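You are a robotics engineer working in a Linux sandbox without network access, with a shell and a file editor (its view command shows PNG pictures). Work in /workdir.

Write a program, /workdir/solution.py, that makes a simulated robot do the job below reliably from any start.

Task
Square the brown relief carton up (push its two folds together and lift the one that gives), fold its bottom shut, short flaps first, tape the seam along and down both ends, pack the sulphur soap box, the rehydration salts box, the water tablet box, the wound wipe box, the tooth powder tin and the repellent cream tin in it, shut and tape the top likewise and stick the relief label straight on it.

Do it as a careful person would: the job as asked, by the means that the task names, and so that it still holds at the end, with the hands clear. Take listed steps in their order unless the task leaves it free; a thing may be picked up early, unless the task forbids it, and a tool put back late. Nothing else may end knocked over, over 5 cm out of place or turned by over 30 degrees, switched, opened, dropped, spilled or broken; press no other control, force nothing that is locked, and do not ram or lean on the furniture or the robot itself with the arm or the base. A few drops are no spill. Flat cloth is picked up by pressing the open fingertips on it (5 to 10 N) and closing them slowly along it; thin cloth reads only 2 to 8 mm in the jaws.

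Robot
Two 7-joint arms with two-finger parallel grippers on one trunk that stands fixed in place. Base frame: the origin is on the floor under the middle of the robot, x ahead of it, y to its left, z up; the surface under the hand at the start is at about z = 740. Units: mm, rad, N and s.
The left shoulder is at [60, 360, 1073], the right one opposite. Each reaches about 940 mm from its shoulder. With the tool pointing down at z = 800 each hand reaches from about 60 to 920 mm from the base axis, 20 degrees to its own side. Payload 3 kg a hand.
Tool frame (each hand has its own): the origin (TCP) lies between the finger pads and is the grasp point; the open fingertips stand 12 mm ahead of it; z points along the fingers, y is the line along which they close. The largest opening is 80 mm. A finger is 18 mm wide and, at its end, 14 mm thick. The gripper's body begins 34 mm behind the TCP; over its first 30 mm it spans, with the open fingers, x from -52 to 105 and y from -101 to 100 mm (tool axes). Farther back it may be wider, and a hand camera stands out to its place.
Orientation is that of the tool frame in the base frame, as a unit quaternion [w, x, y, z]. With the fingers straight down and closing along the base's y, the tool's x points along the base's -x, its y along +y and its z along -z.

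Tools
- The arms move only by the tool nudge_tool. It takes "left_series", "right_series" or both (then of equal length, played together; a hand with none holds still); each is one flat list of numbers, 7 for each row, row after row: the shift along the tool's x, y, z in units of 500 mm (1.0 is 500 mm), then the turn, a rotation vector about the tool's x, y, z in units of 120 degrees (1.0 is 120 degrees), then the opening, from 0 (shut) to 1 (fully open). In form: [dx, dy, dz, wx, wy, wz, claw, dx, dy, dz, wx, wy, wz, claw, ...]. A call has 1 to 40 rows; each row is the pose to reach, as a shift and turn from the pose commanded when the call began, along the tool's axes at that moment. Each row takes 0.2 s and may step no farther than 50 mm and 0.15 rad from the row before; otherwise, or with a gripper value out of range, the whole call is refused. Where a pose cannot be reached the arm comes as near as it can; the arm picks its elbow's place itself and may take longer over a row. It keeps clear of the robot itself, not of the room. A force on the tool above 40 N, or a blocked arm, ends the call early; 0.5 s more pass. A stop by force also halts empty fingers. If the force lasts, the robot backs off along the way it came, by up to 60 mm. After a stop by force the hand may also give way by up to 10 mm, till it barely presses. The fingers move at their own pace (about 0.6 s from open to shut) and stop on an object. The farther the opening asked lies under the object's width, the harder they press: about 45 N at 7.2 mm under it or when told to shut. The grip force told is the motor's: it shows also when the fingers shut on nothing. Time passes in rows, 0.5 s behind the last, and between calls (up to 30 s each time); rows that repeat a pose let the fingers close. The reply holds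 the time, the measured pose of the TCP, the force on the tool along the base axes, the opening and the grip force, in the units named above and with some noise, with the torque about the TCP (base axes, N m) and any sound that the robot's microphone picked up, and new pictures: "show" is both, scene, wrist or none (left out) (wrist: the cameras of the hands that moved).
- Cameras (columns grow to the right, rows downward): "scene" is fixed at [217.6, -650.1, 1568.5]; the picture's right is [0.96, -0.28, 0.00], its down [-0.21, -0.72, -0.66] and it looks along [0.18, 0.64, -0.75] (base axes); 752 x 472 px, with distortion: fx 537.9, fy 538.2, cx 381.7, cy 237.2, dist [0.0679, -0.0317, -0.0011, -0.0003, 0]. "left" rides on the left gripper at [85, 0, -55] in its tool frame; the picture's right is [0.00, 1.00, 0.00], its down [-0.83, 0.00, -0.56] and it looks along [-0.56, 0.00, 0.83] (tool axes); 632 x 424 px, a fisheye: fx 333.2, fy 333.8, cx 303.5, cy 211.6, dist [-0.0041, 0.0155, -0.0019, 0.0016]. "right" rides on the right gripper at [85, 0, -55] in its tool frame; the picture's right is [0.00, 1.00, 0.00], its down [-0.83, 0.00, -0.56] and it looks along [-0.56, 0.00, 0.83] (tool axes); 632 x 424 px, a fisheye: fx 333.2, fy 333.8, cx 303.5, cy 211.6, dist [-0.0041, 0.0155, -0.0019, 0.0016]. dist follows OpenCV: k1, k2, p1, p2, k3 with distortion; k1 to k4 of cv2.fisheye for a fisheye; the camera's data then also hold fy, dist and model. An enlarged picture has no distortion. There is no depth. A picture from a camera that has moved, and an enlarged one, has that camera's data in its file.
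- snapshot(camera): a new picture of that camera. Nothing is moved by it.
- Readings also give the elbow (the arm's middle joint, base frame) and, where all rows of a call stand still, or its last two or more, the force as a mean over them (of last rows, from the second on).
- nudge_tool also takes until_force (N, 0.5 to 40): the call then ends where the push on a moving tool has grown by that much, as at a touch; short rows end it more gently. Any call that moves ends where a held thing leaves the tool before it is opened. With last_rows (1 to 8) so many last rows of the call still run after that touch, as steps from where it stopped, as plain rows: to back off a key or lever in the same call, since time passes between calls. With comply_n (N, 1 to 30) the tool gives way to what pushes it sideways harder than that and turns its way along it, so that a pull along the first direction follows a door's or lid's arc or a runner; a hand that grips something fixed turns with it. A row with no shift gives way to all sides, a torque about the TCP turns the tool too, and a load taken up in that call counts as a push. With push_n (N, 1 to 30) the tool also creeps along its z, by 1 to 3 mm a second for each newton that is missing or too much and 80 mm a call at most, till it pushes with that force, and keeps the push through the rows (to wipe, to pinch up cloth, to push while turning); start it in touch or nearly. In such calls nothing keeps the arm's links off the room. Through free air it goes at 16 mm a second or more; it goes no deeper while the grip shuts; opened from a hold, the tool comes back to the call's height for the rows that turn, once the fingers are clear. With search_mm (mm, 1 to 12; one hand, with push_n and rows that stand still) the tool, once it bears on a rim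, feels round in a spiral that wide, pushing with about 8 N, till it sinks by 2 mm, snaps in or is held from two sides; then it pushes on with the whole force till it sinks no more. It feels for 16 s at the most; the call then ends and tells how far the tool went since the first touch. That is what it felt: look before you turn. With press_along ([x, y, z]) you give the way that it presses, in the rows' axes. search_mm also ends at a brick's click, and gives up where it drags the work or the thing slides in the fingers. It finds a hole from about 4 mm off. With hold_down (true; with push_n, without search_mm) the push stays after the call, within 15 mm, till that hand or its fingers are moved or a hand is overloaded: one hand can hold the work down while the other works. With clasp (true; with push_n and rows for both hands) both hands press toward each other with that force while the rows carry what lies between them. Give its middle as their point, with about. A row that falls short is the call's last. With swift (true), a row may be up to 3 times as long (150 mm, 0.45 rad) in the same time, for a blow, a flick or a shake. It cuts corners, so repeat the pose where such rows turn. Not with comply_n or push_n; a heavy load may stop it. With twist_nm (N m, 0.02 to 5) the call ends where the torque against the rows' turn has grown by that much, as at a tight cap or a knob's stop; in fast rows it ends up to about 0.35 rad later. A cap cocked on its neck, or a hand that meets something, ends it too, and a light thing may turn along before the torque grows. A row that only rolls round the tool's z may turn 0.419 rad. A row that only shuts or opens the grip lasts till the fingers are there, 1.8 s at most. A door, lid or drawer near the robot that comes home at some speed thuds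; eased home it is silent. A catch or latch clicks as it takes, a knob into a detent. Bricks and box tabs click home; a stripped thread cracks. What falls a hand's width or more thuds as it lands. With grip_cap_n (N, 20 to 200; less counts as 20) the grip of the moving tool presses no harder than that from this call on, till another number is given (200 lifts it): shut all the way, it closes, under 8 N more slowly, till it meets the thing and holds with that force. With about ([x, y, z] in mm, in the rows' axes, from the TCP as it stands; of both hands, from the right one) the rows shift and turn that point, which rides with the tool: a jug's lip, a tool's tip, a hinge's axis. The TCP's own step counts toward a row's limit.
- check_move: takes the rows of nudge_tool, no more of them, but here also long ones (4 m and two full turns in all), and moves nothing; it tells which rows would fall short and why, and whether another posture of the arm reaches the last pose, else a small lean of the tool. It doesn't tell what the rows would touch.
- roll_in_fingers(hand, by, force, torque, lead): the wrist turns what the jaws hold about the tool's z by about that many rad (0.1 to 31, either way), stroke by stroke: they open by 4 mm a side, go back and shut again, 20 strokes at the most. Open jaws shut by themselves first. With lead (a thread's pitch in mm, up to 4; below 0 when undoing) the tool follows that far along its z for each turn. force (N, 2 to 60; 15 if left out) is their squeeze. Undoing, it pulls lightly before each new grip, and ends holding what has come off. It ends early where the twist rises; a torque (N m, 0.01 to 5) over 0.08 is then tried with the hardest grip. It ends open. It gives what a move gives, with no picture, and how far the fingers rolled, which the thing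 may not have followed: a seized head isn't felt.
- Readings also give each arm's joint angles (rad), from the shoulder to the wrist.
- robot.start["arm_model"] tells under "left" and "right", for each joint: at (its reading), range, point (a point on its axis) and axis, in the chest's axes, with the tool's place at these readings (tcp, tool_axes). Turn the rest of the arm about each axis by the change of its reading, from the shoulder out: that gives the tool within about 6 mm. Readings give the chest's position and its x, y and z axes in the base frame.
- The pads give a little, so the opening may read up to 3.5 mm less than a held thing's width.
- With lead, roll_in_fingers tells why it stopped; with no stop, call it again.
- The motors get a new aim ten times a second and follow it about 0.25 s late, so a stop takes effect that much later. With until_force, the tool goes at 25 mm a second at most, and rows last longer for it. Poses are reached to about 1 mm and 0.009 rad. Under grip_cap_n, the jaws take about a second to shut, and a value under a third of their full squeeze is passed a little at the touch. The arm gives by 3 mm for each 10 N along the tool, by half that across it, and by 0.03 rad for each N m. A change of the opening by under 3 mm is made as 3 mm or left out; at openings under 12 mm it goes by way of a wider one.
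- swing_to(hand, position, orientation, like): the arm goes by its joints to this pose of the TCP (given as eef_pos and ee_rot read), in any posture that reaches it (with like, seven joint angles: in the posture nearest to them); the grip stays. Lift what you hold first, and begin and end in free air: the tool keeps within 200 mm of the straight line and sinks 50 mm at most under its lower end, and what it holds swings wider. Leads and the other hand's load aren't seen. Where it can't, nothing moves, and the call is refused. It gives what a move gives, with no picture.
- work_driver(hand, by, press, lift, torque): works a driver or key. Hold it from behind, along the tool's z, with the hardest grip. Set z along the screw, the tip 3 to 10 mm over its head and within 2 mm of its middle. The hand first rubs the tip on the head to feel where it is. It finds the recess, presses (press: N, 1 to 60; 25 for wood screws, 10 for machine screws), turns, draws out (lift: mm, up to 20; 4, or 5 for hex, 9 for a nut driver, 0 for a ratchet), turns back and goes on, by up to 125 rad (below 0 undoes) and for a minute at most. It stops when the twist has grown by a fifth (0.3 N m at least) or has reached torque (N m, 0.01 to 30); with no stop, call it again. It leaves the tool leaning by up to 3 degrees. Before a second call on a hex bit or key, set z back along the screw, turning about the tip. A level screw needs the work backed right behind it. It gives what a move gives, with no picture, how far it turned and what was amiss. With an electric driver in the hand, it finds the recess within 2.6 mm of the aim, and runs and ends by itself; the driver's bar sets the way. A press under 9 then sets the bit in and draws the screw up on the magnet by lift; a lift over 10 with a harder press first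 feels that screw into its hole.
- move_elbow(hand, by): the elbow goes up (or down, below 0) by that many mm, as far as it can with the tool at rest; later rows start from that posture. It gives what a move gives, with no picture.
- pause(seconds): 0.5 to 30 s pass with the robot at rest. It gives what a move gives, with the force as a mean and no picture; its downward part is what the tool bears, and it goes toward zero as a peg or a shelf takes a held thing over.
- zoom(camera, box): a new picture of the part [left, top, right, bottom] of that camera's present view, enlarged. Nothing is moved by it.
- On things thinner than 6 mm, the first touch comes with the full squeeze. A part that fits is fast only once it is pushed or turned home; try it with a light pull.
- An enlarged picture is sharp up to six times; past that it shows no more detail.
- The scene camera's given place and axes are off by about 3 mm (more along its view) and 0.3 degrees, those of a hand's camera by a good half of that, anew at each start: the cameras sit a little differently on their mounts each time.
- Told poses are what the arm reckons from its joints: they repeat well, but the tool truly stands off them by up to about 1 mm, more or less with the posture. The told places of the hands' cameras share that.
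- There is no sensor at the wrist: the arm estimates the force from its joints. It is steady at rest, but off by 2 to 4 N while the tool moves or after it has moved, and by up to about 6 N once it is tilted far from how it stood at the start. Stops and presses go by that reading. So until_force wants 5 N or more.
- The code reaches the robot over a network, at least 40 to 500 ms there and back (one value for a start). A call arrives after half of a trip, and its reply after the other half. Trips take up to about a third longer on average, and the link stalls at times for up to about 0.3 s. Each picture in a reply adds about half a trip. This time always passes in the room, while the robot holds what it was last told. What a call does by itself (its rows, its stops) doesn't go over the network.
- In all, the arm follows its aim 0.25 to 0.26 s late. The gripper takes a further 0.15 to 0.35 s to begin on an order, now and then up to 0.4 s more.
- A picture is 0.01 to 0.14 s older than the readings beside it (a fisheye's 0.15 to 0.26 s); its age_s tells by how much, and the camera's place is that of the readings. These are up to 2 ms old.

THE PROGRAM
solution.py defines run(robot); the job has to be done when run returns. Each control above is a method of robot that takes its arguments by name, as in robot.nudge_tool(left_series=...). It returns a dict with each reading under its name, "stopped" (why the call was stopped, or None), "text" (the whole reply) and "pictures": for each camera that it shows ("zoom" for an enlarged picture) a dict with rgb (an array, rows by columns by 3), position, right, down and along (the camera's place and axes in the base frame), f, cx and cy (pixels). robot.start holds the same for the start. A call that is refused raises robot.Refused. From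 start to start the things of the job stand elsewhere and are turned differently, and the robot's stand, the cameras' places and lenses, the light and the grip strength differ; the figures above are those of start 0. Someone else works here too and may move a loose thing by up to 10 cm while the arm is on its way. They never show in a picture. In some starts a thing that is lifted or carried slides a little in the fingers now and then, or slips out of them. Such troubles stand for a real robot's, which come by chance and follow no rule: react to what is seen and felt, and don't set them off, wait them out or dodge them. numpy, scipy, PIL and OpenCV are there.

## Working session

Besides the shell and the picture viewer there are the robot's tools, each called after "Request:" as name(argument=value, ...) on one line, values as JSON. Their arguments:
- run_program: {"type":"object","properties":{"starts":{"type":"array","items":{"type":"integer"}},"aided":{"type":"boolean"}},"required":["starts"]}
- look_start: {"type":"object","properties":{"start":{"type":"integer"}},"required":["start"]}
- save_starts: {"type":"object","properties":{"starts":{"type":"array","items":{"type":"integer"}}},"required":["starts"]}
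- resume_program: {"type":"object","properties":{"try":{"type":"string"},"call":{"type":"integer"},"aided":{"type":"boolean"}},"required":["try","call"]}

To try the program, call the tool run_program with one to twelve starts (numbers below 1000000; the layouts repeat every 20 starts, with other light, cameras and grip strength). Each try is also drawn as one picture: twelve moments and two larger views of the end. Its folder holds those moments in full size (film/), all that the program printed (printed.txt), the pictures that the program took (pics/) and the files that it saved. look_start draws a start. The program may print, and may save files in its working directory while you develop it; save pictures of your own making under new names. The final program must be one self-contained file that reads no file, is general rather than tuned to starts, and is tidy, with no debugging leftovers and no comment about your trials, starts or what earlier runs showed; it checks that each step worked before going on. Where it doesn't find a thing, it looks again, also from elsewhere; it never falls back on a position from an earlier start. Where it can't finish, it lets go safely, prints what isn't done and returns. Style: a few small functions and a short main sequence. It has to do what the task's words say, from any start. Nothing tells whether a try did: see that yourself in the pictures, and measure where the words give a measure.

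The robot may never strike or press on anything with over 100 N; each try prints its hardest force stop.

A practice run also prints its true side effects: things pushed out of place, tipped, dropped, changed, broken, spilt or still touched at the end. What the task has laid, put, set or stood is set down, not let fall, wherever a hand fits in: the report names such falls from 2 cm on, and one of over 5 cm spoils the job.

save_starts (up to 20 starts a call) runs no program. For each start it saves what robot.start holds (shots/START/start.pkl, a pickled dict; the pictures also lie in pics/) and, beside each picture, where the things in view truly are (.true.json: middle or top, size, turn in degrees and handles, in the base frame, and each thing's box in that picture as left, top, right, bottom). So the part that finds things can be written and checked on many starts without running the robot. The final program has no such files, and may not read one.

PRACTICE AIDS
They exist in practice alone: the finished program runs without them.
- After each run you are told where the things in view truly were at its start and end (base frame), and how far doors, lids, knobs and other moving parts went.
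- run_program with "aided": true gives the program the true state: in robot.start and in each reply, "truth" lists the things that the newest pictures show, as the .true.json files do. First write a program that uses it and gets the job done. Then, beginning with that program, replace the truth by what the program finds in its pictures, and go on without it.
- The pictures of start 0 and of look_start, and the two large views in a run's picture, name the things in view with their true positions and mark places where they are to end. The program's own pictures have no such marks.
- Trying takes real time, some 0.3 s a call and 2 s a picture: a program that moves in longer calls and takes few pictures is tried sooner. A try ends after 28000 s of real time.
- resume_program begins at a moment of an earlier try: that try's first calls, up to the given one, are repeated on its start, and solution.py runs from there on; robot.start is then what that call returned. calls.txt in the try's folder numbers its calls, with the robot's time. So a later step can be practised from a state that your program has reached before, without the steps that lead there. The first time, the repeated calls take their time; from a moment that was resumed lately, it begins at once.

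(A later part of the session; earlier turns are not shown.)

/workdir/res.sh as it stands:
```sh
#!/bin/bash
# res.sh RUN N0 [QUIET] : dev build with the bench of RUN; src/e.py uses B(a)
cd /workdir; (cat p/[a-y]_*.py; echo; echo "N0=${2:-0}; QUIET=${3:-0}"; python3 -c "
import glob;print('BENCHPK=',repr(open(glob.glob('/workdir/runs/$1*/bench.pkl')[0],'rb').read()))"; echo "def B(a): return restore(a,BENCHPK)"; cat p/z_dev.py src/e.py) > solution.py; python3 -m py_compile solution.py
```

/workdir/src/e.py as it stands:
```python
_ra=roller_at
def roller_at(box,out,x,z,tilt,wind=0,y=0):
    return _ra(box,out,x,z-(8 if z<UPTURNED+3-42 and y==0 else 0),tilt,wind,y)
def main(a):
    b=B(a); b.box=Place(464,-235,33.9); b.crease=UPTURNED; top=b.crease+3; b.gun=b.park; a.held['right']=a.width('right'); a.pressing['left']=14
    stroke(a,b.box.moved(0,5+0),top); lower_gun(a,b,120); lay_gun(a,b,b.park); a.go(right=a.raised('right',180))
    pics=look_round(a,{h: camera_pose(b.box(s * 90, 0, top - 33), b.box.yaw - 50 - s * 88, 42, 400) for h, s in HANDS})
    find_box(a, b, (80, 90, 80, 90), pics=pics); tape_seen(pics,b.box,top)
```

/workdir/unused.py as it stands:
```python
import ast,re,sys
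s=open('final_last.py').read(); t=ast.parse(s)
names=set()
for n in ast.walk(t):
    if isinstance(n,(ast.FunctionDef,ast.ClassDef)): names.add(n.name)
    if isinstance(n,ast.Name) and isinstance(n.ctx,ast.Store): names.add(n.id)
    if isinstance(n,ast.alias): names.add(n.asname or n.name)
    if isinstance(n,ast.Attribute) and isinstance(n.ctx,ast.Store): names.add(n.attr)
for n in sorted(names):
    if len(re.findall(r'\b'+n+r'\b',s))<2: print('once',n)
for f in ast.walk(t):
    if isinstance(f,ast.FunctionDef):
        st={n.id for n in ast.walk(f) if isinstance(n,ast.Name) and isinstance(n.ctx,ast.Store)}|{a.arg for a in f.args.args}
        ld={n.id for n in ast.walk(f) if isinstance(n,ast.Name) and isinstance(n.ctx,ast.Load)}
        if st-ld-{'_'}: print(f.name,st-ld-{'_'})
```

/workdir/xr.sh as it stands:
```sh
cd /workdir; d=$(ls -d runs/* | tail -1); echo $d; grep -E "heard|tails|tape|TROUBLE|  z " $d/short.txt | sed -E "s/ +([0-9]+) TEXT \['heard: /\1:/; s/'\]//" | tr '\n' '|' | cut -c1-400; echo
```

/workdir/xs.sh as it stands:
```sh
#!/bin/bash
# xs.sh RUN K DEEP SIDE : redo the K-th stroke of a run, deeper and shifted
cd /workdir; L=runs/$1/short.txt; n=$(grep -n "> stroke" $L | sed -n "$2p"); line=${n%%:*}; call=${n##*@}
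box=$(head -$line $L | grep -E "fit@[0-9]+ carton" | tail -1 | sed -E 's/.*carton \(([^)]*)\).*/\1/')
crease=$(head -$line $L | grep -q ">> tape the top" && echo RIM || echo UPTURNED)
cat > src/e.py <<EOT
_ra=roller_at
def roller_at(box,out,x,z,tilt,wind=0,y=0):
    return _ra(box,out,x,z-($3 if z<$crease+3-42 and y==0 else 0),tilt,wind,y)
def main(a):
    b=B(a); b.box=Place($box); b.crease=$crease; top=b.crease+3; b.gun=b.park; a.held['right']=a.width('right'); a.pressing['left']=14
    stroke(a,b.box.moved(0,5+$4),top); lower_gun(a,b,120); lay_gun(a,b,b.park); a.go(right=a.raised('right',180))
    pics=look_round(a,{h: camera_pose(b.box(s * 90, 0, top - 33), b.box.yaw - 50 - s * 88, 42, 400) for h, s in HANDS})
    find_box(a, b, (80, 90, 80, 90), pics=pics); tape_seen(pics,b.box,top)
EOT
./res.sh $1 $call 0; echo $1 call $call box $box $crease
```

Request:
resume_program(try="158_start327", call=116)

```text
start 327: the program ran to its end; ended at 406 s after 27 calls; force stops 0; side effects: none; picture: runs/162_start327/film.png
truly, at the start (base frame, mm): brown relief carton middle [403.0, -85.0, 742.0], turned -90.0 degrees; sulphur soap box middle [428.0, 329.0, 754.0], turned 153.0 degrees; brown relief carton inside top [363.0, -85.0, 838.0], turned -90.0 degrees; rehydration salts box middle [383.0, 220.0, 756.0], turned -88.0 degrees; water tablet box middle [270.0, 140.0, 752.0], turned -107.0 degrees; wound wipe box middle [401.0, 85.0, 755.0], turned -57.0 degrees; tooth powder tin middle [337.0, 305.0, 757.0], turned 45.0 degrees; repellent cream tin middle [646.0, 223.0, 754.0], turned 97.0 degrees; relief label middle [516.0, 116.0, 815.0], turned -90.0 degrees; carton leaflet middle [757.0, -180.0, 873.0], turned -90.0 degrees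; brown relief carton left top flap middle [493.0, -70.0, 749.0], turned to 0.0 degrees (shut 90.0, open 0.0); brown relief carton front top flap middle [497.0, -85.0, 742.0], turned to 0.0 degrees (shut 90.0, open 0.0); brown relief carton back top flap middle [497.0, -275.0, 752.0], turned to 0.0 degrees (shut 90.0, open 0.0); brown relief carton left wall middle [403.0, -70.0, 749.0], turned to 2.0 degrees (shut 90.0, open 0.0); brown relief carton right top flap middle [493.0, -290.0, 745.0], turned to -0.0 degrees (shut 90.0, open 0.0); label feeder middle [544.0, 116.0, 777.0], turned -90.0 degrees
truly, at the end (base frame, mm): brown relief carton middle [408.0, -153.0, 881.0], turned -147.0 degrees; sulphur soap box middle [428.0, 329.0, 754.0], turned 153.0 degrees; brown relief carton inside top [462.0, -234.0, 921.0], turned -147.0 degrees; rehydration salts box middle [383.0, 220.0, 756.0], turned -88.0 degrees; water tablet box middle [270.0, 140.0, 752.0], turned -107.0 degrees; wound wipe box middle [401.0, 85.0, 755.0], turned -57.0 degrees; tooth powder tin middle [337.0, 305.0, 757.0], turned 45.0 degrees; repellent cream tin middle [646.0, 223.0, 754.0], turned 97.0 degrees; relief label middle [516.0, 116.0, 815.0], turned -90.0 degrees; brown relief carton left bottom flap middle [517.0, -199.0, 923.0], turned to 90.5 degrees (shut 90.0, open 0.0); brown relief carton right bottom flap middle [409.0, -268.0, 923.0], turned to 90.5 degrees (shut 90.0, open 0.0); brown relief carton left wall middle [556.0, -172.0, 881.0], turned to 90.9 degrees (shut 90.0, open 0.0); brown relief carton right wall middle [370.0, -295.0, 881.0], turned to 90.9 degrees (shut 90.0, open 0.0); brown relief carton front bottom flap middle [435.0, -194.0, 927.0], turned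 to 90.3 degrees (shut 90.0, open 0.0); brown relief carton back bottom flap middle [491.0, -273.0, 927.0], turned to 90.1 degrees (shut 90.0, open 0.0); brown relief carton back wall middle [518.0, -313.0, 881.0], turned to 89.1 degrees (shut 90.0, open 0.0)
truly, parts that move: brown relief carton left top flap turns from 90 (shut) to 0 (open) degrees: 0 at the start, 0 to 0 on the way, 0 at the end; brown relief carton front top flap turns from 90 (shut) to 0 (open) degrees: 0 at the start, 0 to 1.8 on the way, 1.6 at the end; brown relief carton back top flap turns from 90 (shut) to 0 (open) degrees: 0 at the start, 0 to 0.1 on the way, 0.1 at the end; brown relief carton left wall turns from 90 (shut) to 0 (open) degrees: 2 at the start, 2 to 134.4 on the way, 90.9 at the end; brown relief carton right top flap turns from 90 (shut) to 0 (open) degrees: -0 at the start, -0 to -0 on the way, -0 at the end; brown relief carton back wall turns from 90 (shut) to 0 (open) degrees: 178 at the start, 45.6 to 178 on the way, 89.1 at the end; brown relief carton right wall turns from 90 (shut) to 0 (open) degrees: 2 at the start, 2 to 134.4 on the way, 90.9 at the end; brown relief carton back bottom flap turns from 90 (shut) to 0 (open) degrees: 0 at the start, 0 to 90.3 on the way, 90.1 at the end
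```

```bash
cd /workdir; ./xr.sh; ./xs.sh 158_start339 1 8 0
```

```text
runs/162_start327
120:rip, rip|122:rip, rip|126:rip|  z 4.2 13.1 19.9|129:rip, rip|133:snap|  tails,centre [39, 62, -1.1, 0.3]|  tape [0. 1. 1.]|

158_start339 call 146 box 555,-229,34.5 UPTURNED
```

Request:
resume_program(try="158_start339", call=146)

```text
start 339: the program ran to its end; ended at 435 s after 30 calls; force stops 0; side effects: none; picture: runs/163_start339/film.png
truly, at the start (base frame, mm): brown relief carton middle [601.0, -200.0, 742.0], turned -100.0 degrees; sulphur soap box middle [514.0, -3.0, 754.0], turned -74.0 degrees; brown relief carton inside top [562.0, -193.0, 838.0], turned -100.0 degrees; rehydration salts box middle [614.0, -23.0, 756.0], turned -97.0 degrees; water tablet box middle [674.0, 210.0, 752.0], turned 104.0 degrees; wound wipe box middle [609.0, 98.0, 755.0], turned -24.0 degrees; tooth powder tin middle [481.0, 86.0, 757.0], turned -2.0 degrees; repellent cream tin middle [803.0, 138.0, 754.0], turned 15.0 degrees; relief label middle [744.0, 12.0, 815.0], turned -100.0 degrees; brown relief carton back wall middle [566.0, -387.0, 752.0], turned to 178.0 degrees (shut 90.0, open 0.0); brown relief carton right wall middle [564.0, -402.0, 745.0], turned to 2.0 degrees (shut 90.0, open 0.0); label feeder middle [772.0, 7.0, 777.0], turned -100.0 degrees; brown relief carton back top flap middle [659.0, -404.0, 752.0], turned to 0.0 degrees (shut 90.0, open 0.0); brown relief carton back bottom flap middle [474.0, -370.0, 752.0], turned to 0.0 degrees (shut 90.0, open 0.0); brown relief carton right top flap middle [652.0, -418.0, 745.0], turned to -0.0 degrees (shut 90.0, open 0.0); brown relief carton right bottom flap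 middle [475.0, -385.0, 745.0], turned to -0.0 degrees (shut 90.0, open 0.0)
truly, at the end (base frame, mm): brown relief carton middle [499.0, -147.0, 881.0], turned -146.0 degrees; sulphur soap box middle [504.0, 180.0, 754.0], turned -135.0 degrees; brown relief carton inside top [554.0, -227.0, 921.0], turned -146.0 degrees; rehydration salts box middle [593.0, 240.0, 756.0], turned -45.0 degrees; water tablet box middle [674.0, 210.0, 752.0], turned 104.0 degrees; wound wipe box middle [609.0, 98.0, 755.0], turned -24.0 degrees; tooth powder tin middle [481.0, 86.0, 757.0], turned -2.0 degrees; repellent cream tin middle [803.0, 138.0, 754.0], turned 15.0 degrees; relief label middle [744.0, 12.0, 815.0], turned -100.0 degrees; brown relief carton left bottom flap middle [606.0, -192.0, 923.0], turned to 90.3 degrees (shut 90.0, open 0.0); brown relief carton right bottom flap middle [501.0, -264.0, 923.0], turned to 90.3 degrees (shut 90.0, open 0.0); brown relief carton left wall middle [646.0, -165.0, 881.0], turned to 89.5 degrees (shut 90.0, open 0.0); brown relief carton right wall middle [461.0, -290.0, 881.0], turned to 89.5 degrees (shut 90.0, open 0.0); brown relief carton front bottom flap middle [527.0, -187.0, 927.0], turned to 90.3 degrees (shut 90.0, open 0.0); brown relief carton back bottom flap middle [580.0, -268.0, 927.0], turned to 90.1 degrees (shut 90.0, open 0.0); brown relief carton back wall middle [607.0, -308.0, 881.0], turned to 90.5 degrees (shut 90.0, open 0.0)
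truly, parts that move: brown relief carton back wall turns from 90 (shut) to 0 (open) degrees: 178 at the start, 45 to 178 on the way, 90.5 at the end; brown relief carton right wall turns from 90 (shut) to 0 (open) degrees: 2 at the start, 2 to 135 on the way, 89.5 at the end; brown relief carton back top flap turns from 90 (shut) to 0 (open) degrees: 0 at the start, 0 to 1 on the way, 1 at the end; brown relief carton back bottom flap turns from 90 (shut) to 0 (open) degrees: 0 at the start, 0 to 90.3 on the way, 90.1 at the end; brown relief carton right top flap turns from 90 (shut) to 0 (open) degrees: -0 at the start, -0 to -0 on the way, -0 at the end; brown relief carton right bottom flap turns from 90 (shut) to 0 (open) degrees: -0 at the start, -0 to 146.5 on the way, 90.3 at the end; brown relief carton left bottom flap turns from 90 (shut) to 0 (open) degrees: 0 at the start, 0 to 146.5 on the way, 90.3 at the end; brown relief carton front bottom flap turns from 90 (shut) to 0 (open) degrees: 0 at the start, -0.5 to 90.3 on the way, 90.3 at the end
```

```bash
cd /workdir; ./xr.sh; ./xs.sh 158_start322 1 8 0
```

```text
runs/163_start339
150:rip, rip|152:rip, rip|156:rip|  z 4.1 12.8 19.7|159:rip|163:snap|  tails,centre [48, 42, 0.3, -0.4]|  tape [0.1 1.  1. ]|

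158_start322 call 145 box 499,-266,34.1 UPTURNED
```

Request:
resume_program(try="158_start322", call=145)

```text
start 322: the program ran to its end; ended at 461 s after 27 calls; force stops 0; side effects: none; picture: runs/164_start322/film.png
truly, at the start (base frame, mm): brown relief carton middle [474.0, -235.0, 742.0], turned -77.0 degrees; sulphur soap box middle [457.0, 142.0, 754.0], turned 134.0 degrees; brown relief carton inside top [435.0, -243.0, 838.0], turned -77.0 degrees; rehydration salts box middle [481.0, 11.0, 756.0], turned -164.0 degrees; water tablet box middle [581.0, 120.0, 752.0], turned 178.0 degrees; wound wipe box middle [442.0, -72.0, 755.0], turned -174.0 degrees; tooth powder tin middle [666.0, 91.0, 757.0], turned -93.0 degrees; repellent cream tin middle [728.0, 169.0, 754.0], turned -162.0 degrees; relief label middle [655.0, -25.0, 815.0], turned -92.0 degrees; label feeder middle [683.0, -25.0, 777.0], turned -92.0 degrees; brown relief carton back wall middle [516.0, -420.0, 752.0], turned to 178.0 degrees (shut 90.0, open 0.0); brown relief carton back top flap middle [607.0, -399.0, 752.0], turned to 0.0 degrees (shut 90.0, open 0.0); brown relief carton right wall middle [519.0, -435.0, 745.0], turned to 2.0 degrees (shut 90.0, open 0.0); brown relief carton right top flap middle [607.0, -415.0, 745.0], turned to -0.0 degrees (shut 90.0, open 0.0); brown relief carton back bottom flap middle [424.0, -440.0, 752.0], turned to 0.0 degrees (shut 90.0, open 0.0); brown relief carton right bottom flap middle [431.0, -454.0, 745.0], turned to -0.0 degrees (shut 90.0, open 0.0)
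truly, at the end (base frame, mm): brown relief carton middle [446.0, -182.0, 881.0], turned -146.0 degrees; sulphur soap box middle [457.0, 142.0, 754.0], turned 134.0 degrees; brown relief carton inside top [500.0, -263.0, 921.0], turned -146.0 degrees; rehydration salts box middle [483.0, 10.0, 756.0], turned 89.0 degrees; water tablet box middle [581.0, 120.0, 752.0], turned 178.0 degrees; wound wipe box middle [542.0, 190.0, 755.0], turned -90.0 degrees; tooth powder tin middle [666.0, 91.0, 757.0], turned -93.0 degrees; repellent cream tin middle [728.0, 169.0, 754.0], turned -162.0 degrees; relief label middle [655.0, -25.0, 815.0], turned -92.0 degrees; brown relief carton left bottom flap middle [551.0, -228.0, 923.0], turned to 90.0 degrees (shut 90.0, open 0.0); brown relief carton right bottom flap middle [446.0, -300.0, 923.0], turned to 90.0 degrees (shut 90.0, open 0.0); brown relief carton left wall middle [592.0, -202.0, 881.0], turned to 89.1 degrees (shut 90.0, open 0.0); brown relief carton front bottom flap middle [473.0, -223.0, 927.0], turned to 90.2 degrees (shut 90.0, open 0.0); brown relief carton right wall middle [405.0, -326.0, 881.0], turned to 89.1 degrees (shut 90.0, open 0.0); brown relief carton back bottom flap middle [524.0, -305.0, 927.0], turned to 90.1 degrees (shut 90.0, open 0.0); brown relief carton back wall middle [551.0, -345.0, 881.0], turned to 90.9 degrees (shut 90.0, open 0.0)
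truly, parts that move: brown relief carton back wall turns from 90 (shut) to 0 (open) degrees: 178 at the start, 45.6 to 178 on the way, 90.9 at the end; brown relief carton back top flap turns from 90 (shut) to 0 (open) degrees: 0 at the start, 0 to 0.8 on the way, 0.6 at the end; brown relief carton right wall turns from 90 (shut) to 0 (open) degrees: 2 at the start, 2 to 134.4 on the way, 89.1 at the end; brown relief carton right top flap turns from 90 (shut) to 0 (open) degrees: -0 at the start, -0 to -0 on the way, -0 at the end; brown relief carton back bottom flap turns from 90 (shut) to 0 (open) degrees: 0 at the start, 0 to 90.2 on the way, 90.1 at the end; brown relief carton right bottom flap turns from 90 (shut) to 0 (open) degrees: -0 at the start, -0 to 146.4 on the way, 90 at the end; brown relief carton front bottom flap turns from 90 (shut) to 0 (open) degrees: 0 at the start, 0 to 90.3 on the way, 90.2 at the end; brown relief carton left top flap turns from 90 (shut) to 0 (open) degrees: 0 at the start, 0 to 0 on the way, 0 at the end
```

```bash
cd /workdir; ./xr.sh
```

```text
runs/164_start322
147:rip|149:rip, rip|151:rip, rip|155:rip|  z 3.5 11.2 22.8|158:rip, rip|162:snap|  tails,centre [62, 62, -1.1, 0.3]|  tape [1. 1. 1.]|
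```

```bash
cd /workdir && ls && cat final.sh && wc -l p/*.py && cat xs.sh xr.sh
```

```text
G.sh
H.sh
L.sh
S.sh
__pycache__
crop.py
cstat.py
devlib.py
e1.py
e2.py
e3.py
e4.py
e5.py
e6.py
ed.py
fake.py
final.sh
final_137.py
final_last.py
gunfit.py
kin.py
kin2.py
lay.py
map20.py
mk.sh
mont.py
off.py
p
p_bak1
p_bak10
p_bak2
p_bak3
p_bak4
p_bak5
p_bak6
p_bak7
p_bak8
p_bak9
p_old
pics
res.sh
runs
shots
solution.py
src
start0
t.py
t1.py
t5.py
t_cams.py
t_clip.py
t_col.py
t_cut.py
t_fa.py
t_find.py
t_fit.py
t_flip.py
t_g2.py
t_g3.py
t_g4.py
t_gain.py
t_gc.py
t_gf.py
t_grasp.py
t_hs.py
t_in.py
t_in2.py
t_lab.py
t_leaf.py
t_match.py
t_mov.py
t_ov.py
t_ring.py
t_spot.py
t_spot2.py
t_tl.py
t_wall.py
t_wb.py
tl.py
unused.py
v
vlib.py
xr.sh
xs.sh
#!/bin/bash
# final.sh : the self-contained program, without the dev hooks
cd /workdir; cat p/[a-y]_*.py | grep -vE '^\s*(DBG|short\(|REP\(|RETRY\()' > solution.py; python3 -m py_compile solution.py; cp solution.py final_last.py
grep -nE 'DBG|short\(|REP\(|RETRY|truth|open\(.*\.(txt|pkl|json)' solution.py; wc -l solution.py
  301 p/a_core.py
  173 p/b_cam.py
  313 p/c_things.py
  217 p/d_carton.py
  288 p/e_tape.py
  197 p/f_pack.py
   63 p/g_label.py
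   68 p/h_main.py
  146 p/z_dev.py
 1766 total
#!/bin/bash
# xs.sh RUN K DEEP SIDE : redo the K-th stroke of a run, deeper and shifted
cd /workdir; L=runs/$1/short.txt; n=$(grep -n "> stroke" $L | sed -n "$2p"); line=${n%%:*}; call=${n##*@}
box=$(head -$line $L | grep -E "fit@[0-9]+ carton" | tail -1 | sed -E 's/.*carton \(([^)]*)\).*/\1/')
crease=$(head -$line $L | grep -q ">> tape the top" && echo RIM || echo UPTURNED)
cat > src/e.py <<EOT
_ra=roller_at
def roller_at(box,out,x,z,tilt,wind=0,y=0):
    return _ra(box,out,x,z-($3 if z<$crease+3-42 and y==0 else 0),tilt,wind,y)
def main(a):
    b=B(a); b.box=Place($box); b.crease=$crease; top=b.crease+3; b.gun=b.park; a.held['right']=a.width('right'); a.pressing['left']=14
    stroke(a,b.box.moved(0,5+$4),top); lower_gun(a,b,120); lay_gun(a,b,b.park); a.go(right=a.raised('right',180))
    pics=look_round(a,{h: camera_pose(b.box(s * 90, 0, top - 33), b.box.yaw - 50 - s * 88, 42, 400) for h, s in HANDS})
    find_box(a, b, (80, 90, 80, 90), pics=pics); tape_seen(pics,b.box,top)
EOT
./res.sh $1 $call 0; echo $1 call $call box $box $crease
cd /workdir; d=$(ls -d runs/* | tail -1); echo $d; grep -E "heard|tails|tape|TROUBLE|  z " $d/short.txt | sed -E "s/ +([0-9]+) TEXT \['heard: /\1:/; s/'\]//" | tr '\n' '|' | cut -c1-400; echo
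```

```bash
cd /workdir && cat p/e_tape.py
```

```text
# ---------------------------------------------------------------- taping

ROLLER = vec(139, -52, 30)                  # in the gun's frame: nose, roll side, up
GUN_GRIP = vec(-45, -19.5, 30), rot(Y, -18) @ down(0)
SET_DOWN = (28, 0, 0), (72, 3, 42), (54, 20, -92), (50, 3, -40)     # height, pitch and roll, by quarter turns


def gun_grip(gun, up=0, opening=None):
    return gun(*GUN_GRIP[0]) + up * Z, gun.R @ GUN_GRIP[1], opening


def take_gun(arms, bench):
    """Grips the gun by its handle; the place where it first lay is its home."""
    for _ in range(4):
        gun = locate_gun(arms, bench)
        arms.travel("right", gun_grip(gun, 70, 60))
        seen = find_gun(arms.look("right"), near(gun, 150))
        if not seen or not alike(seen, gun, 9, 4):
            continue
        arms.go(right=gun_grip(gun, 45))
        if not arms.go(right=gun_grip(gun), step=5, until_force=12) and 19 < arms.grip("right") < 27:
            bench.gun_home = bench.gun_home or gun
            return
        arms.open("right", 60)
    raise Trouble("the tape gun could not be picked up")


def handle_grip(gun, fallen):
    """Pose of the hand that has gripped the gun's handle from above as it had fallen."""
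    R = rot(X, -90 * round(fallen.roll / 90)) @ rot(Y, np.clip(-fallen.pitch, -20, 20)) @ down(0)
    return gun(*vec(-108, -27.5, 0) - 3 * R[:, 2]), gun.R @ R, None


def drag_gun(arms, gun, to, blocks):
    """Slides a gun that leaves the hand no room toward a place, with the fingertips on its roll."""
    top = disc(gun, 52, (-25, 28))[:, 2].max() - TABLE
    pose = max((Place(*gun.o[:2], yaw).tips((0, 0, top + 8), down(0), 30) for yaw in range(0, 360, 15)),
               key=lambda pose: ease("right", pose, blocks))
    arms.travel("right", lifted(pose, 30))
    arms.go(right=pose, step=8)
    arms.press("right", 8)
    way = vec(*(to.o - gun.o)[:2], 0)
    by = unit(way) * np.clip(np.linalg.norm(way), 60, 150)
    arms.press("right", 8, [arms.shifted("right", by)], step=8)
    return Place(*(gun.o + by)[:2], 0)


def turn_gun(arms, gun, pose, to):
    """Picks the gun up and sets it down leaning, so that it settles a quarter turn nearer to lying flat."""
    arms.travel("right", lifted(pose, 70))
    arms.go(right=pose, step=5, until_force=10)
    if arms.grip("right") > 18:
        quarters = round(gun.roll / 90) % 4
        arms.go(right=arms.shifted("right", 50 * Z), step=10)
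        arms.travel("right", handle_grip(Place(*to.o[:2], to.yaw, 140, 0, 90 * quarters), gun))
        pose = handle_grip(Place(*to.o[:2], to.yaw, *SET_DOWN[quarters]), gun)
        arms.go(right=lifted(pose, 40), step=15)
        arms.go(right=pose, step=3, until_force=7)
    arms.open("right", 60)
    arms.go(right=arms.shifted("right", -60 * arms.aim["right"][1][:, 2]), step=10)
    return Place(*arms.aim["right"][0][:2], 0)


def as_laid(gun):
    return Place(*gun(-34, -8, 0)[:2], wrap(gun.yaw))


def tend_gun(arms, bench, gun):
    """Brings a fallen gun a step nearer to lying flat and free; gives where it has gone, or None if it lies so."""
    clear = Place(570, bench.right + 190, -45)
    blocks = [(Place(bench.back + dx, bench.label.o[1] - 340, 0), (200, 520, h)) for dx, h in ((40, 80), (70, 270))]
    blocks += [(Place(bench.front, bench.right - 170, 0), (2000, 200, 999))]
    blocks += [(bench.box, (2 * LONG, 2 * WIDE, bench.crease))] if bench.box else []
    at, R, _ = pose = handle_grip(gun, gun)
    turn = twist("right", pose)
    pose = at, rot(Z, np.clip(turn, -150, 150) - turn) @ R, 75
    ready = gun.R[2, 2] > 0.95 and gun.z < 48 and abs(turn) < 100
    cramped = ready and room(wrist_points("right", gun_grip(as_laid(gun))), blocks) < 25
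    if cramped or room(hand_points(pose), blocks) < 5 or not 300 < reach("right", at) < 780:
        return drag_gun(arms, gun, clear, blocks)
    if not ready:
        return turn_gun(arms, gun, pose, clear)


def recover_gun(arms, bench):
    """Finds a gun that has fallen and brings it to lie flat where it can be gripped."""
    take_over(arms, "right")
    seam = [block(bench.box, (-LONG - 9, LONG + 9), (-40, 40), (0, bench.crease + 6))] if bench.box else []
    places = [bench.gun, Place(570, bench.right + 220, 0), bench.spot]
    for _ in range(14):
        pics = list(survey(arms, "right", places[0]))
        gun = find_fallen(pics, lambda p: bench.holds(p) & near(places[0], 380)(p), seam)
        if not gun or not near(places[0], 120)(gun.o):
            places = [Place(*gun.o[:2], 0), *places] if gun else places[1:] + places[:1]
            continue
        try:
            places.insert(0, tend_gun(arms, bench, gun))
        except Trouble as trouble:
            print("Trying again:", trouble)
            RETRY(trouble)
            withdraw(arms)
        if not places[0]:
            return as_laid(gun)
    raise Trouble("the tape gun fell and could not be laid flat again")


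def locate_gun(arms, bench):
    try:
        bench.gun = search(arms, "right", bench.gun, find_gun)
    except Trouble:
        bench.gun = recover_gun(arms, bench)
    return bench.gun


def lay_gun(arms, bench, to):
    """The last part goes by touch, as the gun may have slid in the fingers."""
    arms.go(right=gun_grip(to, 45), step=30)
    arms.go(right=gun_grip(to, 1), step=5, until_force=8)
    arms.open("right", 60)
    bench.gun = to


def inland(bench, gun):
    """The gun is held high only here, as far from the bench's edge as the carton allows."""
    return Place(gun.o[0], max(gun.o[1], bench.spot.o[1] - 330), gun.yaw)


def lower_gun(arms, bench, height):
    arms.go(right=[gun_grip(inland(bench, bench.park), up) for up in (height, 45)], step=30)


def use_gun(arms, bench, to, work):
    """Takes the gun, works with it and lays it down at a place, unless it slips out on the way."""
    take_gun(arms, bench)
    try:
        work(arms, bench)
        lay_gun(arms, bench, to)
    except Slipped:
        arms.open("right", 60)
        bench.gun = Place(*arms.aim["right"][0][:2], 0)
        bench.gun = recover_gun(arms, bench)
    except Trouble as trouble:
        print("The work with the tape gun was broken off:", trouble)
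        RETRY(trouble)
        arms.go(left=arms.raised("left", 350), slack=ANY)
        if arms.aim["right"][0][2] > TABLE + 100:
            arms.go(right=arms.shifted("right", vec(-20, -20, 90)), step=20, slack=ANY)
            lower_gun(arms, bench, 200)
        lay_gun(arms, bench, to)
    arms.go(right=arms.raised("right", 180))


def lift_gun(arms, bench):
    arms.go(right=gun_grip(bench.gun, 45), step=10)


def move_gun(arms, bench, to):
    for _ in range(5):
        if alike(locate_gun(arms, bench), to, 25, 12):
            return
        use_gun(arms, bench, to, lift_gun)
    raise Trouble("the tape gun could not be put in its place")


def roller_at(box, out, x, z, tilt, wind=0, y=0):
    """Hand pose that puts the roller over the seam; the handle leans by tilt toward -x.

    The handle gives in the fingers: the wrist is wound on to press the roller against an end wall,
    and the gun then stands farther out."""
    nose, side = vec(sin(tilt), 0, -cos(tilt)), vec(cos(tilt), 0, sin(tilt))
    R = box.R @ np.column_stack([nose, side, np.cross(nose, side)])
    return box(x, y, z) + R @ (GUN_GRIP[0] - ROLLER - out * X), R @ GUN_GRIP[1] @ rot(Z, wind), None


def hold(arms, box, at, R, opening):
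    """The left fingertips come down on the carton's top and stay pressing."""
    arms.go(left=box.tips(at + Z * 5, R, opening), step=15)
    arms.hold_down("left", 14)


def flatten(arms, box, top):
    """The right hand pushes both long flaps down; the left one takes over, leaning clear of the tape's way."""
    R, S = rot(Y, 20) @ down(180), rot(Z, -52) @ rot(Y, -30) @ down(0)
    arms.swing("left", box.tips((-64, 170, top + 100), S), [.5, .1, .5, 2.3, -.7, .5, 1.3])
    arms.go(right=[box.tips((80, -60, top + 170), R, 80), box.tips((80, 0, top + 90), R)],
            left=box.tips((-64, 160, top + 60), S, 70))
    arms.go(right=box.tips((80, 0, top + 3), R), step=12)
    arms.go(left=[box.tips((-64, 90, top + 30), S), box.tips((-64, 0, top + 25), S)])
    hold(arms, box, vec(-64, 0, top + 2), S, 70)
    arms.go(right=[box.tips((90, 0, top + 50), R), box.tips((90, -120, top + 150), R)])


def stroke(arms, box, top):
    """Rolls the tape up the far end, along the seam and down the near end, and cuts it."""
    def move(*way, step=6):
        arms.go(right=[roller_at(box, out, x, top + z, *rest) for x, z, *rest in way], step=step)

    def roll(*xs):
        arms.press("right", 8, [roller_at(box, out, x, top + 11, 3) for x in xs], step=8)
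        REP(arms,box)
        check(arms.width("right") < arms.held["right"] + 2, "the roller caught on the carton")
        return (arms.aim["right"][0] - roller_at(box, 0, xs[-1], top + 11, 3)[0])[2]

    out, wind = 0, 260 / arms.now["right_grip_force"]
    move((100, 50, 0, 0, -60), (138, 30, 0), (138, -48, 0), step=30)
    move((126, -48, 0), *[(126, z, 0, wind) for z in (-48, -48, -10, -10)])
    REP(arms,box)
    out = 0.35 * wind
    move((124, -10, 0), (124, 2, 0), (119, 12, 0), (110, 17, 0), (99, 16, 2), (95, 13, 3))
    REP(arms,box)
    out = roll(*[95] * 6, 50)
    arms.go(left=[arms.shifted("left", 30 * Z), arms.shifted("left", box.R @ vec(35, 170, 100))])
    out = roll(-60)
    R = rot(X, -20) @ down(-90)
    arms.go(left=[box.tips((85, 150, top + 70), R, 30), box.tips((80, 30, top + 40), R)])
    hold(arms, box, vec(80, 30, top + 3), R, 30)
    out = roll(-104)
    short('  z',round(out,1),round(wind,1),arms.now["right_grip_force"])
    move(*[(-104, 15, tilt) for tilt in range(2, 63, 5)], step=20)
    move((-113, 15, 62), (-125, 13, 62), (-133, 3, 62), (-133, -11, 62), (-124, -11, 62))
    REP(arms,box)
    move(*[(-124, z, 62, -wind) for z in (-11, -11, -46, -46)])
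    REP(arms,box)
    for tilt in (58, 52, 47, 43, 40, 37, 34, 31, 27):
        askew = 2.6 * (arms.width("right") - arms.held["right"])
        move(*[(-117, -40, tilt, -askew)] * 2, step=12)
        REP(arms,box)
        if tilt < 45 and arms.last_heard("snap"):
            break
    move((-145, -40, 42), (-155, 30, 20), step=15)
    arms.go(left=[box.tips((80, 40, top + 50), R), box.tips((60, 200, top + 120), R)])
    move((-150, 30, 10, 0, -190), (-170, 90 - top, 0, 0, -260), step=40)


def handle_seen(arms):
    """How much of the right camera's picture the gun's handle fills; less when it has slid toward the fingertips."""
    hue, saturation, value = cv2.split(cv2.cvtColor(arms.look("right")[0]["rgb"], cv2.COLOR_RGB2HSV))
    short('  handle',np.mean((abs(wrap(hue)) < 14) & (saturation > 0.25) | (value < 12)).round(2))
    return np.mean((abs(wrap(hue)) < 14) & (saturation > 0.25) | (value < 12))


def run_tape(arms, bench):
    """Carries the gun to the carton, watching that it stays deep in the fingers, and tapes the seam."""
    box, top, gripped = bench.box.moved(0, 5), bench.crease + 3, handle_seen(arms)
    lift_gun(arms, bench)
    arms.go(right=gun_grip(inland(bench, bench.gun), 45), step=30, slack=ANY)
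    check(handle_seen(arms) > 0.78 * gripped, "it slid in the fingers")
    arms.go(right=arms.raised("right", 260))
    arms.swing("right", roller_at(box, 0, -30, top + 70, 0, y=-190), [-.8, .7, .6, 1.3, .6, 2.1, 1])
    check(handle_seen(arms) > 0.78 * gripped, "it slid in the fingers")
    stroke(arms, box, top)
    lower_gun(arms, bench, 120)


def tape_seen(pics, box, top):
    """The share of the far end, the seam and the near end on which the tape's redder colour shows."""
    def taped(pic, points):
        lines = [points + y * Y for y in (-48, -45, -42, -9, -6, -3, 6, 9, 12, 45, 48, 51)]
        hue, saturation, _ = sample(pic, box.points(lines))
        red = (saturation * (1 - wrap(hue) / 60)).reshape(4, 3, -1).mean(1)
        return np.minimum(red[1], red[2]) > (red[0] + red[3]) / 2 + 0.04

    tail = [vec(0, 0, top - z) for z in range(10, 40, 3)]
    seam = np.array([(x, 0, top) for x in range(-100, 101, 5)])
    return (taped(pics[0], tail + LONG * X).mean(), (taped(pics[0], seam) | taped(pics[1], seam)).mean(),
            taped(pics[1], tail - LONG * X).mean())


def tape_shut(arms, bench):
    """Tapes the seam on top and lays the gun down, after the second seam where it lay at first."""
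    top, gun_to = bench.crease + 3, bench.park if bench.crease == UPTURNED else bench.gun_home
    flatten(arms, bench.box, top)
    pics = [arms.look_from(right=pose)[0]
            for pose in (camera_pose(bench.box(0, 0, top), 130, 0, 340), view_pose(bench.box, "right"))]
    find_box(arms, bench, (90, 90, 90, 90), pics=pics)
    use_gun(arms, bench, gun_to, run_tape)
    ends = {h: camera_pose(bench.box(s * 90, 0, top - 33), bench.box.yaw - 50 - s * 88, 42, 400) for h, s in HANDS}
    pics = look_round(arms, ends)
    find_box(arms, bench, (80, 90, 80, 90), pics=pics)
    check(min(tape_seen(pics, bench.box, top)) > 0.8, "the tape does not lie as it should")


def park_gun(arms, bench):
    move_gun(arms, bench, bench.park)


def return_gun(arms, bench):
    move_gun(arms, bench, bench.gun_home)
```

```bash
cd /workdir && ./final.sh && python3 unused.py; awk 'length>120{print FILENAME": "FNR": "length}' solution.py; grep -n "^import\|^from" solution.py
```

```text
1605 solution.py
once __call__
once run
6:from collections import namedtuple
7:from contextlib import suppress
8:from functools import partial
9:from itertools import product
11:import cv2
12:import numpy as np
13:from scipy.optimize import minimize
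14:from scipy.spatial.transform import Rotation
```

Request:
run_program(starts=[1000,1001,1002,1003,1004,1005,1006,1007,1008,1009,1010,1011])

```text
start 1000: the program ran to its end; ended at 1147 s after 409 calls; force stops 0; side effects: none; picture: runs/165_start1000/film.png
truly, at the start (base frame, mm): brown relief carton middle [465.0, -46.0, 742.0], turned -77.0 degrees; sulphur soap box middle [277.0, 136.0, 754.0], turned 154.0 degrees; brown relief carton inside top [426.0, -54.0, 838.0], turned -77.0 degrees; rehydration salts box middle [439.0, 288.0, 756.0], turned -159.0 degrees; water tablet box middle [438.0, 141.0, 752.0], turned 58.0 degrees; wound wipe box middle [310.0, 265.0, 755.0], turned 160.0 degrees; tooth powder tin middle [489.0, 393.0, 757.0], turned 120.0 degrees; repellent cream tin middle [588.0, 337.0, 754.0], turned -146.0 degrees; relief label middle [541.0, 164.0, 815.0], turned -101.0 degrees; label feeder middle [568.0, 159.0, 777.0], turned -101.0 degrees; brown relief carton back top flap middle [598.0, -210.0, 752.0], turned to 0.0 degrees (shut 90.0, open 0.0); brown relief carton back wall middle [507.0, -231.0, 752.0], turned to 178.0 degrees (shut 90.0, open 0.0); brown relief carton right top flap middle [598.0, -226.0, 745.0], turned to -0.0 degrees (shut 90.0, open 0.0); brown relief carton right wall middle [510.0, -246.0, 745.0], turned to 2.0 degrees (shut 90.0, open 0.0); carton leaflet middle [780.0, -57.0, 873.0], turned -84.0 degrees; brown relief carton left top flap middle [549.0, -11.0, 749.0], turned to 0.0 degrees (shut 90.0, open 0.0)
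truly, at the end (base frame, mm): brown relief carton middle [531.0, -107.0, 787.0], turned -22.0 degrees; relief label middle [521.0, -158.0, 835.0], turned -113.0 degrees; brown relief carton left top flap middle [435.0, -173.0, 829.0], turned to 89.9 degrees (shut 90.0, open 0.0); brown relief carton back top flap middle [476.0, -242.0, 833.0], turned to 89.9 degrees (shut 90.0, open 0.0); brown relief carton front top flap middle [513.0, -152.0, 833.0], turned to 90.1 degrees (shut 90.0, open 0.0)
truly, parts that move: brown relief carton back top flap turns from 90 (shut) to 0 (open) degrees: 0 at the start, -99 to 90.2 on the way, 89.9 at the end; brown relief carton back wall turns from 90 (shut) to 0 (open) degrees: 178 at the start, 45 to 178 on the way, 90 at the end; brown relief carton right top flap turns from 90 (shut) to 0 (open) degrees: -0 at the start, -0 to 100.3 on the way, 89.9 at the end; brown relief carton right wall turns from 90 (shut) to 0 (open) degrees: 2 at the start, 2 to 135 on the way, 90 at the end; brown relief carton left top flap turns from 90 (shut) to 0 (open) degrees: 0 at the start, 0 to 101.9 on the way, 89.9 at the end; brown relief carton left wall turns from 90 (shut) to 0 (open) degrees: 2 at the start, 2 to 135 on the way, 90 at the end; brown relief carton left bottom flap turns from 90 (shut) to 0 (open) degrees: 0 at the start, 0 to 145.6 on the way, 89.8 at the end; brown relief carton back bottom flap turns from 90 (shut) to 0 (open) degrees: 0 at the start, 0 to 90.3 on the way, 90 at the end

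start 1001: the program ran to its end; ended at 1030 s after 399 calls; force stops 0; side effects: none; picture: runs/165_start1001/film.png
truly, at the start (base frame, mm): brown relief carton middle [435.0, -172.0, 742.0], turned -69.0 degrees; sulphur soap box middle [281.0, 138.0, 754.0], turned 87.0 degrees; brown relief carton inside top [398.0, -187.0, 838.0], turned -69.0 degrees; rehydration salts box middle [449.0, 249.0, 756.0], turned 94.0 degrees; water tablet box middle [356.0, 186.0, 752.0], turned -82.0 degrees; wound wipe box middle [327.0, 39.0, 755.0], turned -167.0 degrees; tooth powder tin middle [362.0, 313.0, 757.0], turned -125.0 degrees; repellent cream tin middle [644.0, 241.0, 754.0], turned 112.0 degrees; relief label middle [453.0, 59.0, 815.0], turned -82.0 degrees; brown relief carton back top flap middle [592.0, -315.0, 752.0], turned to 0.0 degrees (shut 90.0, open 0.0); brown relief carton left top flap middle [513.0, -125.0, 749.0], turned to 0.0 degrees (shut 90.0, open 0.0); label feeder middle [481.0, 63.0, 777.0], turned -82.0 degrees; brown relief carton front top flap middle [522.0, -138.0, 742.0], turned to 0.0 degrees (shut 90.0, open 0.0); brown relief carton back wall middle [504.0, -349.0, 752.0], turned to 178.0 degrees (shut 90.0, open 0.0); brown relief carton right top flap middle [594.0, -330.0, 745.0], turned to -0.0 degrees (shut 90.0, open 0.0); brown relief carton left wall middle [429.0, -158.0, 749.0], turned to 2.0 degrees (shut 90.0, open 0.0)
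truly, at the end (base frame, mm): brown relief carton middle [516.0, -179.0, 787.0], turned -24.0 degrees; relief label middle [503.0, -228.0, 835.0], turned -113.0 degrees; brown relief carton left top flap middle [421.0, -242.0, 829.0], turned to 89.9 degrees (shut 90.0, open 0.0); brown relief carton back top flap middle [461.0, -314.0, 833.0], turned to 89.9 degrees (shut 90.0, open 0.0); brown relief carton front top flap middle [496.0, -223.0, 833.0], turned to 90.2 degrees (shut 90.0, open 0.0); brown relief carton right top flap middle [537.0, -295.0, 829.0], turned to 89.9 degrees (shut 90.0, open 0.0)
truly, parts that move: brown relief carton back top flap turns from 90 (shut) to 0 (open) degrees: 0 at the start, -99.3 to 90.2 on the way, 89.9 at the end; brown relief carton left top flap turns from 90 (shut) to 0 (open) degrees: 0 at the start, 0 to 101.6 on the way, 89.9 at the end; brown relief carton front top flap turns from 90 (shut) to 0 (open) degrees: 0 at the start, -99.6 to 90.6 on the way, 90.2 at the end; brown relief carton back wall turns from 90 (shut) to 0 (open) degrees: 178 at the start, 45.8 to 178 on the way, 91.3 at the end; brown relief carton right top flap turns from 90 (shut) to 0 (open) degrees: -0 at the start, -0 to 103.3 on the way, 89.9 at the end; brown relief carton left wall turns from 90 (shut) to 0 (open) degrees: 2 at the start, 2 to 134.2 on the way, 88.7 at the end; brown relief carton back bottom flap turns from 90 (shut) to 0 (open) degrees: 0 at the start, 0 to 90.2 on the way, 90 at the end; brown relief carton right bottom flap turns from 90 (shut) to 0 (open) degrees: -0 at the start, -0 to 146.5 on the way, 89.8 at the end

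start 1002: the program ran to its end; ended at 1067 s after 458 calls; force stops 0; side effects: none; picture: runs/165_start1002/film.png
truly, at the start (base frame, mm): brown relief carton middle [474.0, -234.0, 742.0], turned -77.0 degrees; sulphur soap box middle [457.0, 142.0, 754.0], turned 134.0 degrees; brown relief carton inside top [435.0, -243.0, 838.0], turned -77.0 degrees; rehydration salts box middle [481.0, 11.0, 756.0], turned -164.0 degrees; water tablet box middle [581.0, 120.0, 752.0], turned 178.0 degrees; wound wipe box middle [442.0, -72.0, 755.0], turned -174.0 degrees; tooth powder tin middle [666.0, 91.0, 757.0], turned -93.0 degrees; repellent cream tin middle [728.0, 169.0, 754.0], turned -162.0 degrees; relief label middle [655.0, -24.0, 815.0], turned -92.0 degrees; label feeder middle [683.0, -25.0, 777.0], turned -92.0 degrees; brown relief carton left wall middle [471.0, -220.0, 749.0], turned to 2.0 degrees (shut 90.0, open 0.0); brown relief carton left top flap middle [558.0, -200.0, 749.0], turned to 0.0 degrees (shut 90.0, open 0.0); brown relief carton front top flap middle [566.0, -214.0, 742.0], turned to 0.0 degrees (shut 90.0, open 0.0); brown relief carton left bottom flap middle [383.0, -239.0, 749.0], turned to 0.0 degrees (shut 90.0, open 0.0); brown relief carton back wall middle [516.0, -420.0, 752.0], turned to 178.0 degrees (shut 90.0, open 0.0); brown relief carton back top flap middle [607.0, -399.0, 752.0], turned to 0.0 degrees (shut 90.0, open 0.0)
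truly, at the end (base frame, mm): brown relief carton middle [525.0, -164.0, 787.0], turned -23.0 degrees; relief label middle [513.0, -212.0, 835.0], turned -114.0 degrees; brown relief carton back top flap middle [466.0, -297.0, 833.0], turned to 89.9 degrees (shut 90.0, open 0.0); brown relief carton left top flap middle [427.0, -229.0, 829.0], turned to 89.9 degrees (shut 90.0, open 0.0); brown relief carton front top flap middle [507.0, -209.0, 833.0], turned to 90.2 degrees (shut 90.0, open 0.0); brown relief carton right top flap middle [545.0, -277.0, 829.0], turned to 89.9 degrees (shut 90.0, open 0.0)
truly, parts that move: brown relief carton left wall turns from 90 (shut) to 0 (open) degrees: 2 at the start, 2 to 135 on the way, 90.8 at the end; brown relief carton left top flap turns from 90 (shut) to 0 (open) degrees: 0 at the start, 0 to 100.8 on the way, 89.9 at the end; brown relief carton front top flap turns from 90 (shut) to 0 (open) degrees: 0 at the start, -99 to 90.6 on the way, 90.2 at the end; brown relief carton left bottom flap turns from 90 (shut) to 0 (open) degrees: 0 at the start, 0 to 146.1 on the way, 89.8 at the end; brown relief carton back wall turns from 90 (shut) to 0 (open) degrees: 178 at the start, 45 to 178 on the way, 89.2 at the end; brown relief carton back top flap turns from 90 (shut) to 0 (open) degrees: 0 at the start, -99.6 to 90.2 on the way, 89.9 at the end; brown relief carton back bottom flap turns from 90 (shut) to 0 (open) degrees: 0 at the start, 0 to 90.2 on the way, 90 at the end; brown relief carton right bottom flap turns from 90 (shut) to 0 (open) degrees: -0 at the start, -0 to 143.8 on the way, 89.8 at the end

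start 1003: the program ran to its end; ended at 1978 s after 1116 calls; force stops 0; side effects: none; picture: runs/165_start1003/film.png
truly, at the start (base frame, mm): brown relief carton middle [403.0, -85.0, 742.0], turned -90.0 degrees; sulphur soap box middle [290.0, 134.0, 754.0], turned 53.0 degrees; brown relief carton inside top [363.0, -85.0, 838.0], turned -90.0 degrees; rehydration salts box middle [424.0, 316.0, 756.0], turned 82.0 degrees; water tablet box middle [286.0, 251.0, 752.0], turned -121.0 degrees; wound wipe box middle [397.0, 193.0, 755.0], turned 33.0 degrees; tooth powder tin middle [543.0, 265.0, 757.0], turned -21.0 degrees; repellent cream tin middle [629.0, 251.0, 754.0], turned -128.0 degrees; relief label middle [516.0, 116.0, 815.0], turned -90.0 degrees; brown relief carton left top flap middle [493.0, -70.0, 749.0], turned to 0.0 degrees (shut 90.0, open 0.0); brown relief carton front top flap middle [497.0, -85.0, 742.0], turned to 0.0 degrees (shut 90.0, open 0.0); brown relief carton left wall middle [403.0, -70.0, 749.0], turned to 2.0 degrees (shut 90.0, open 0.0); label feeder middle [544.0, 116.0, 777.0], turned -90.0 degrees; brown relief carton back top flap middle [497.0, -275.0, 752.0], turned to 0.0 degrees (shut 90.0, open 0.0); carton leaflet middle [757.0, -180.0, 873.0], turned -90.0 degrees; brown relief carton left bottom flap middle [313.0, -70.0, 749.0], turned to 0.0 degrees (shut 90.0, open 0.0)
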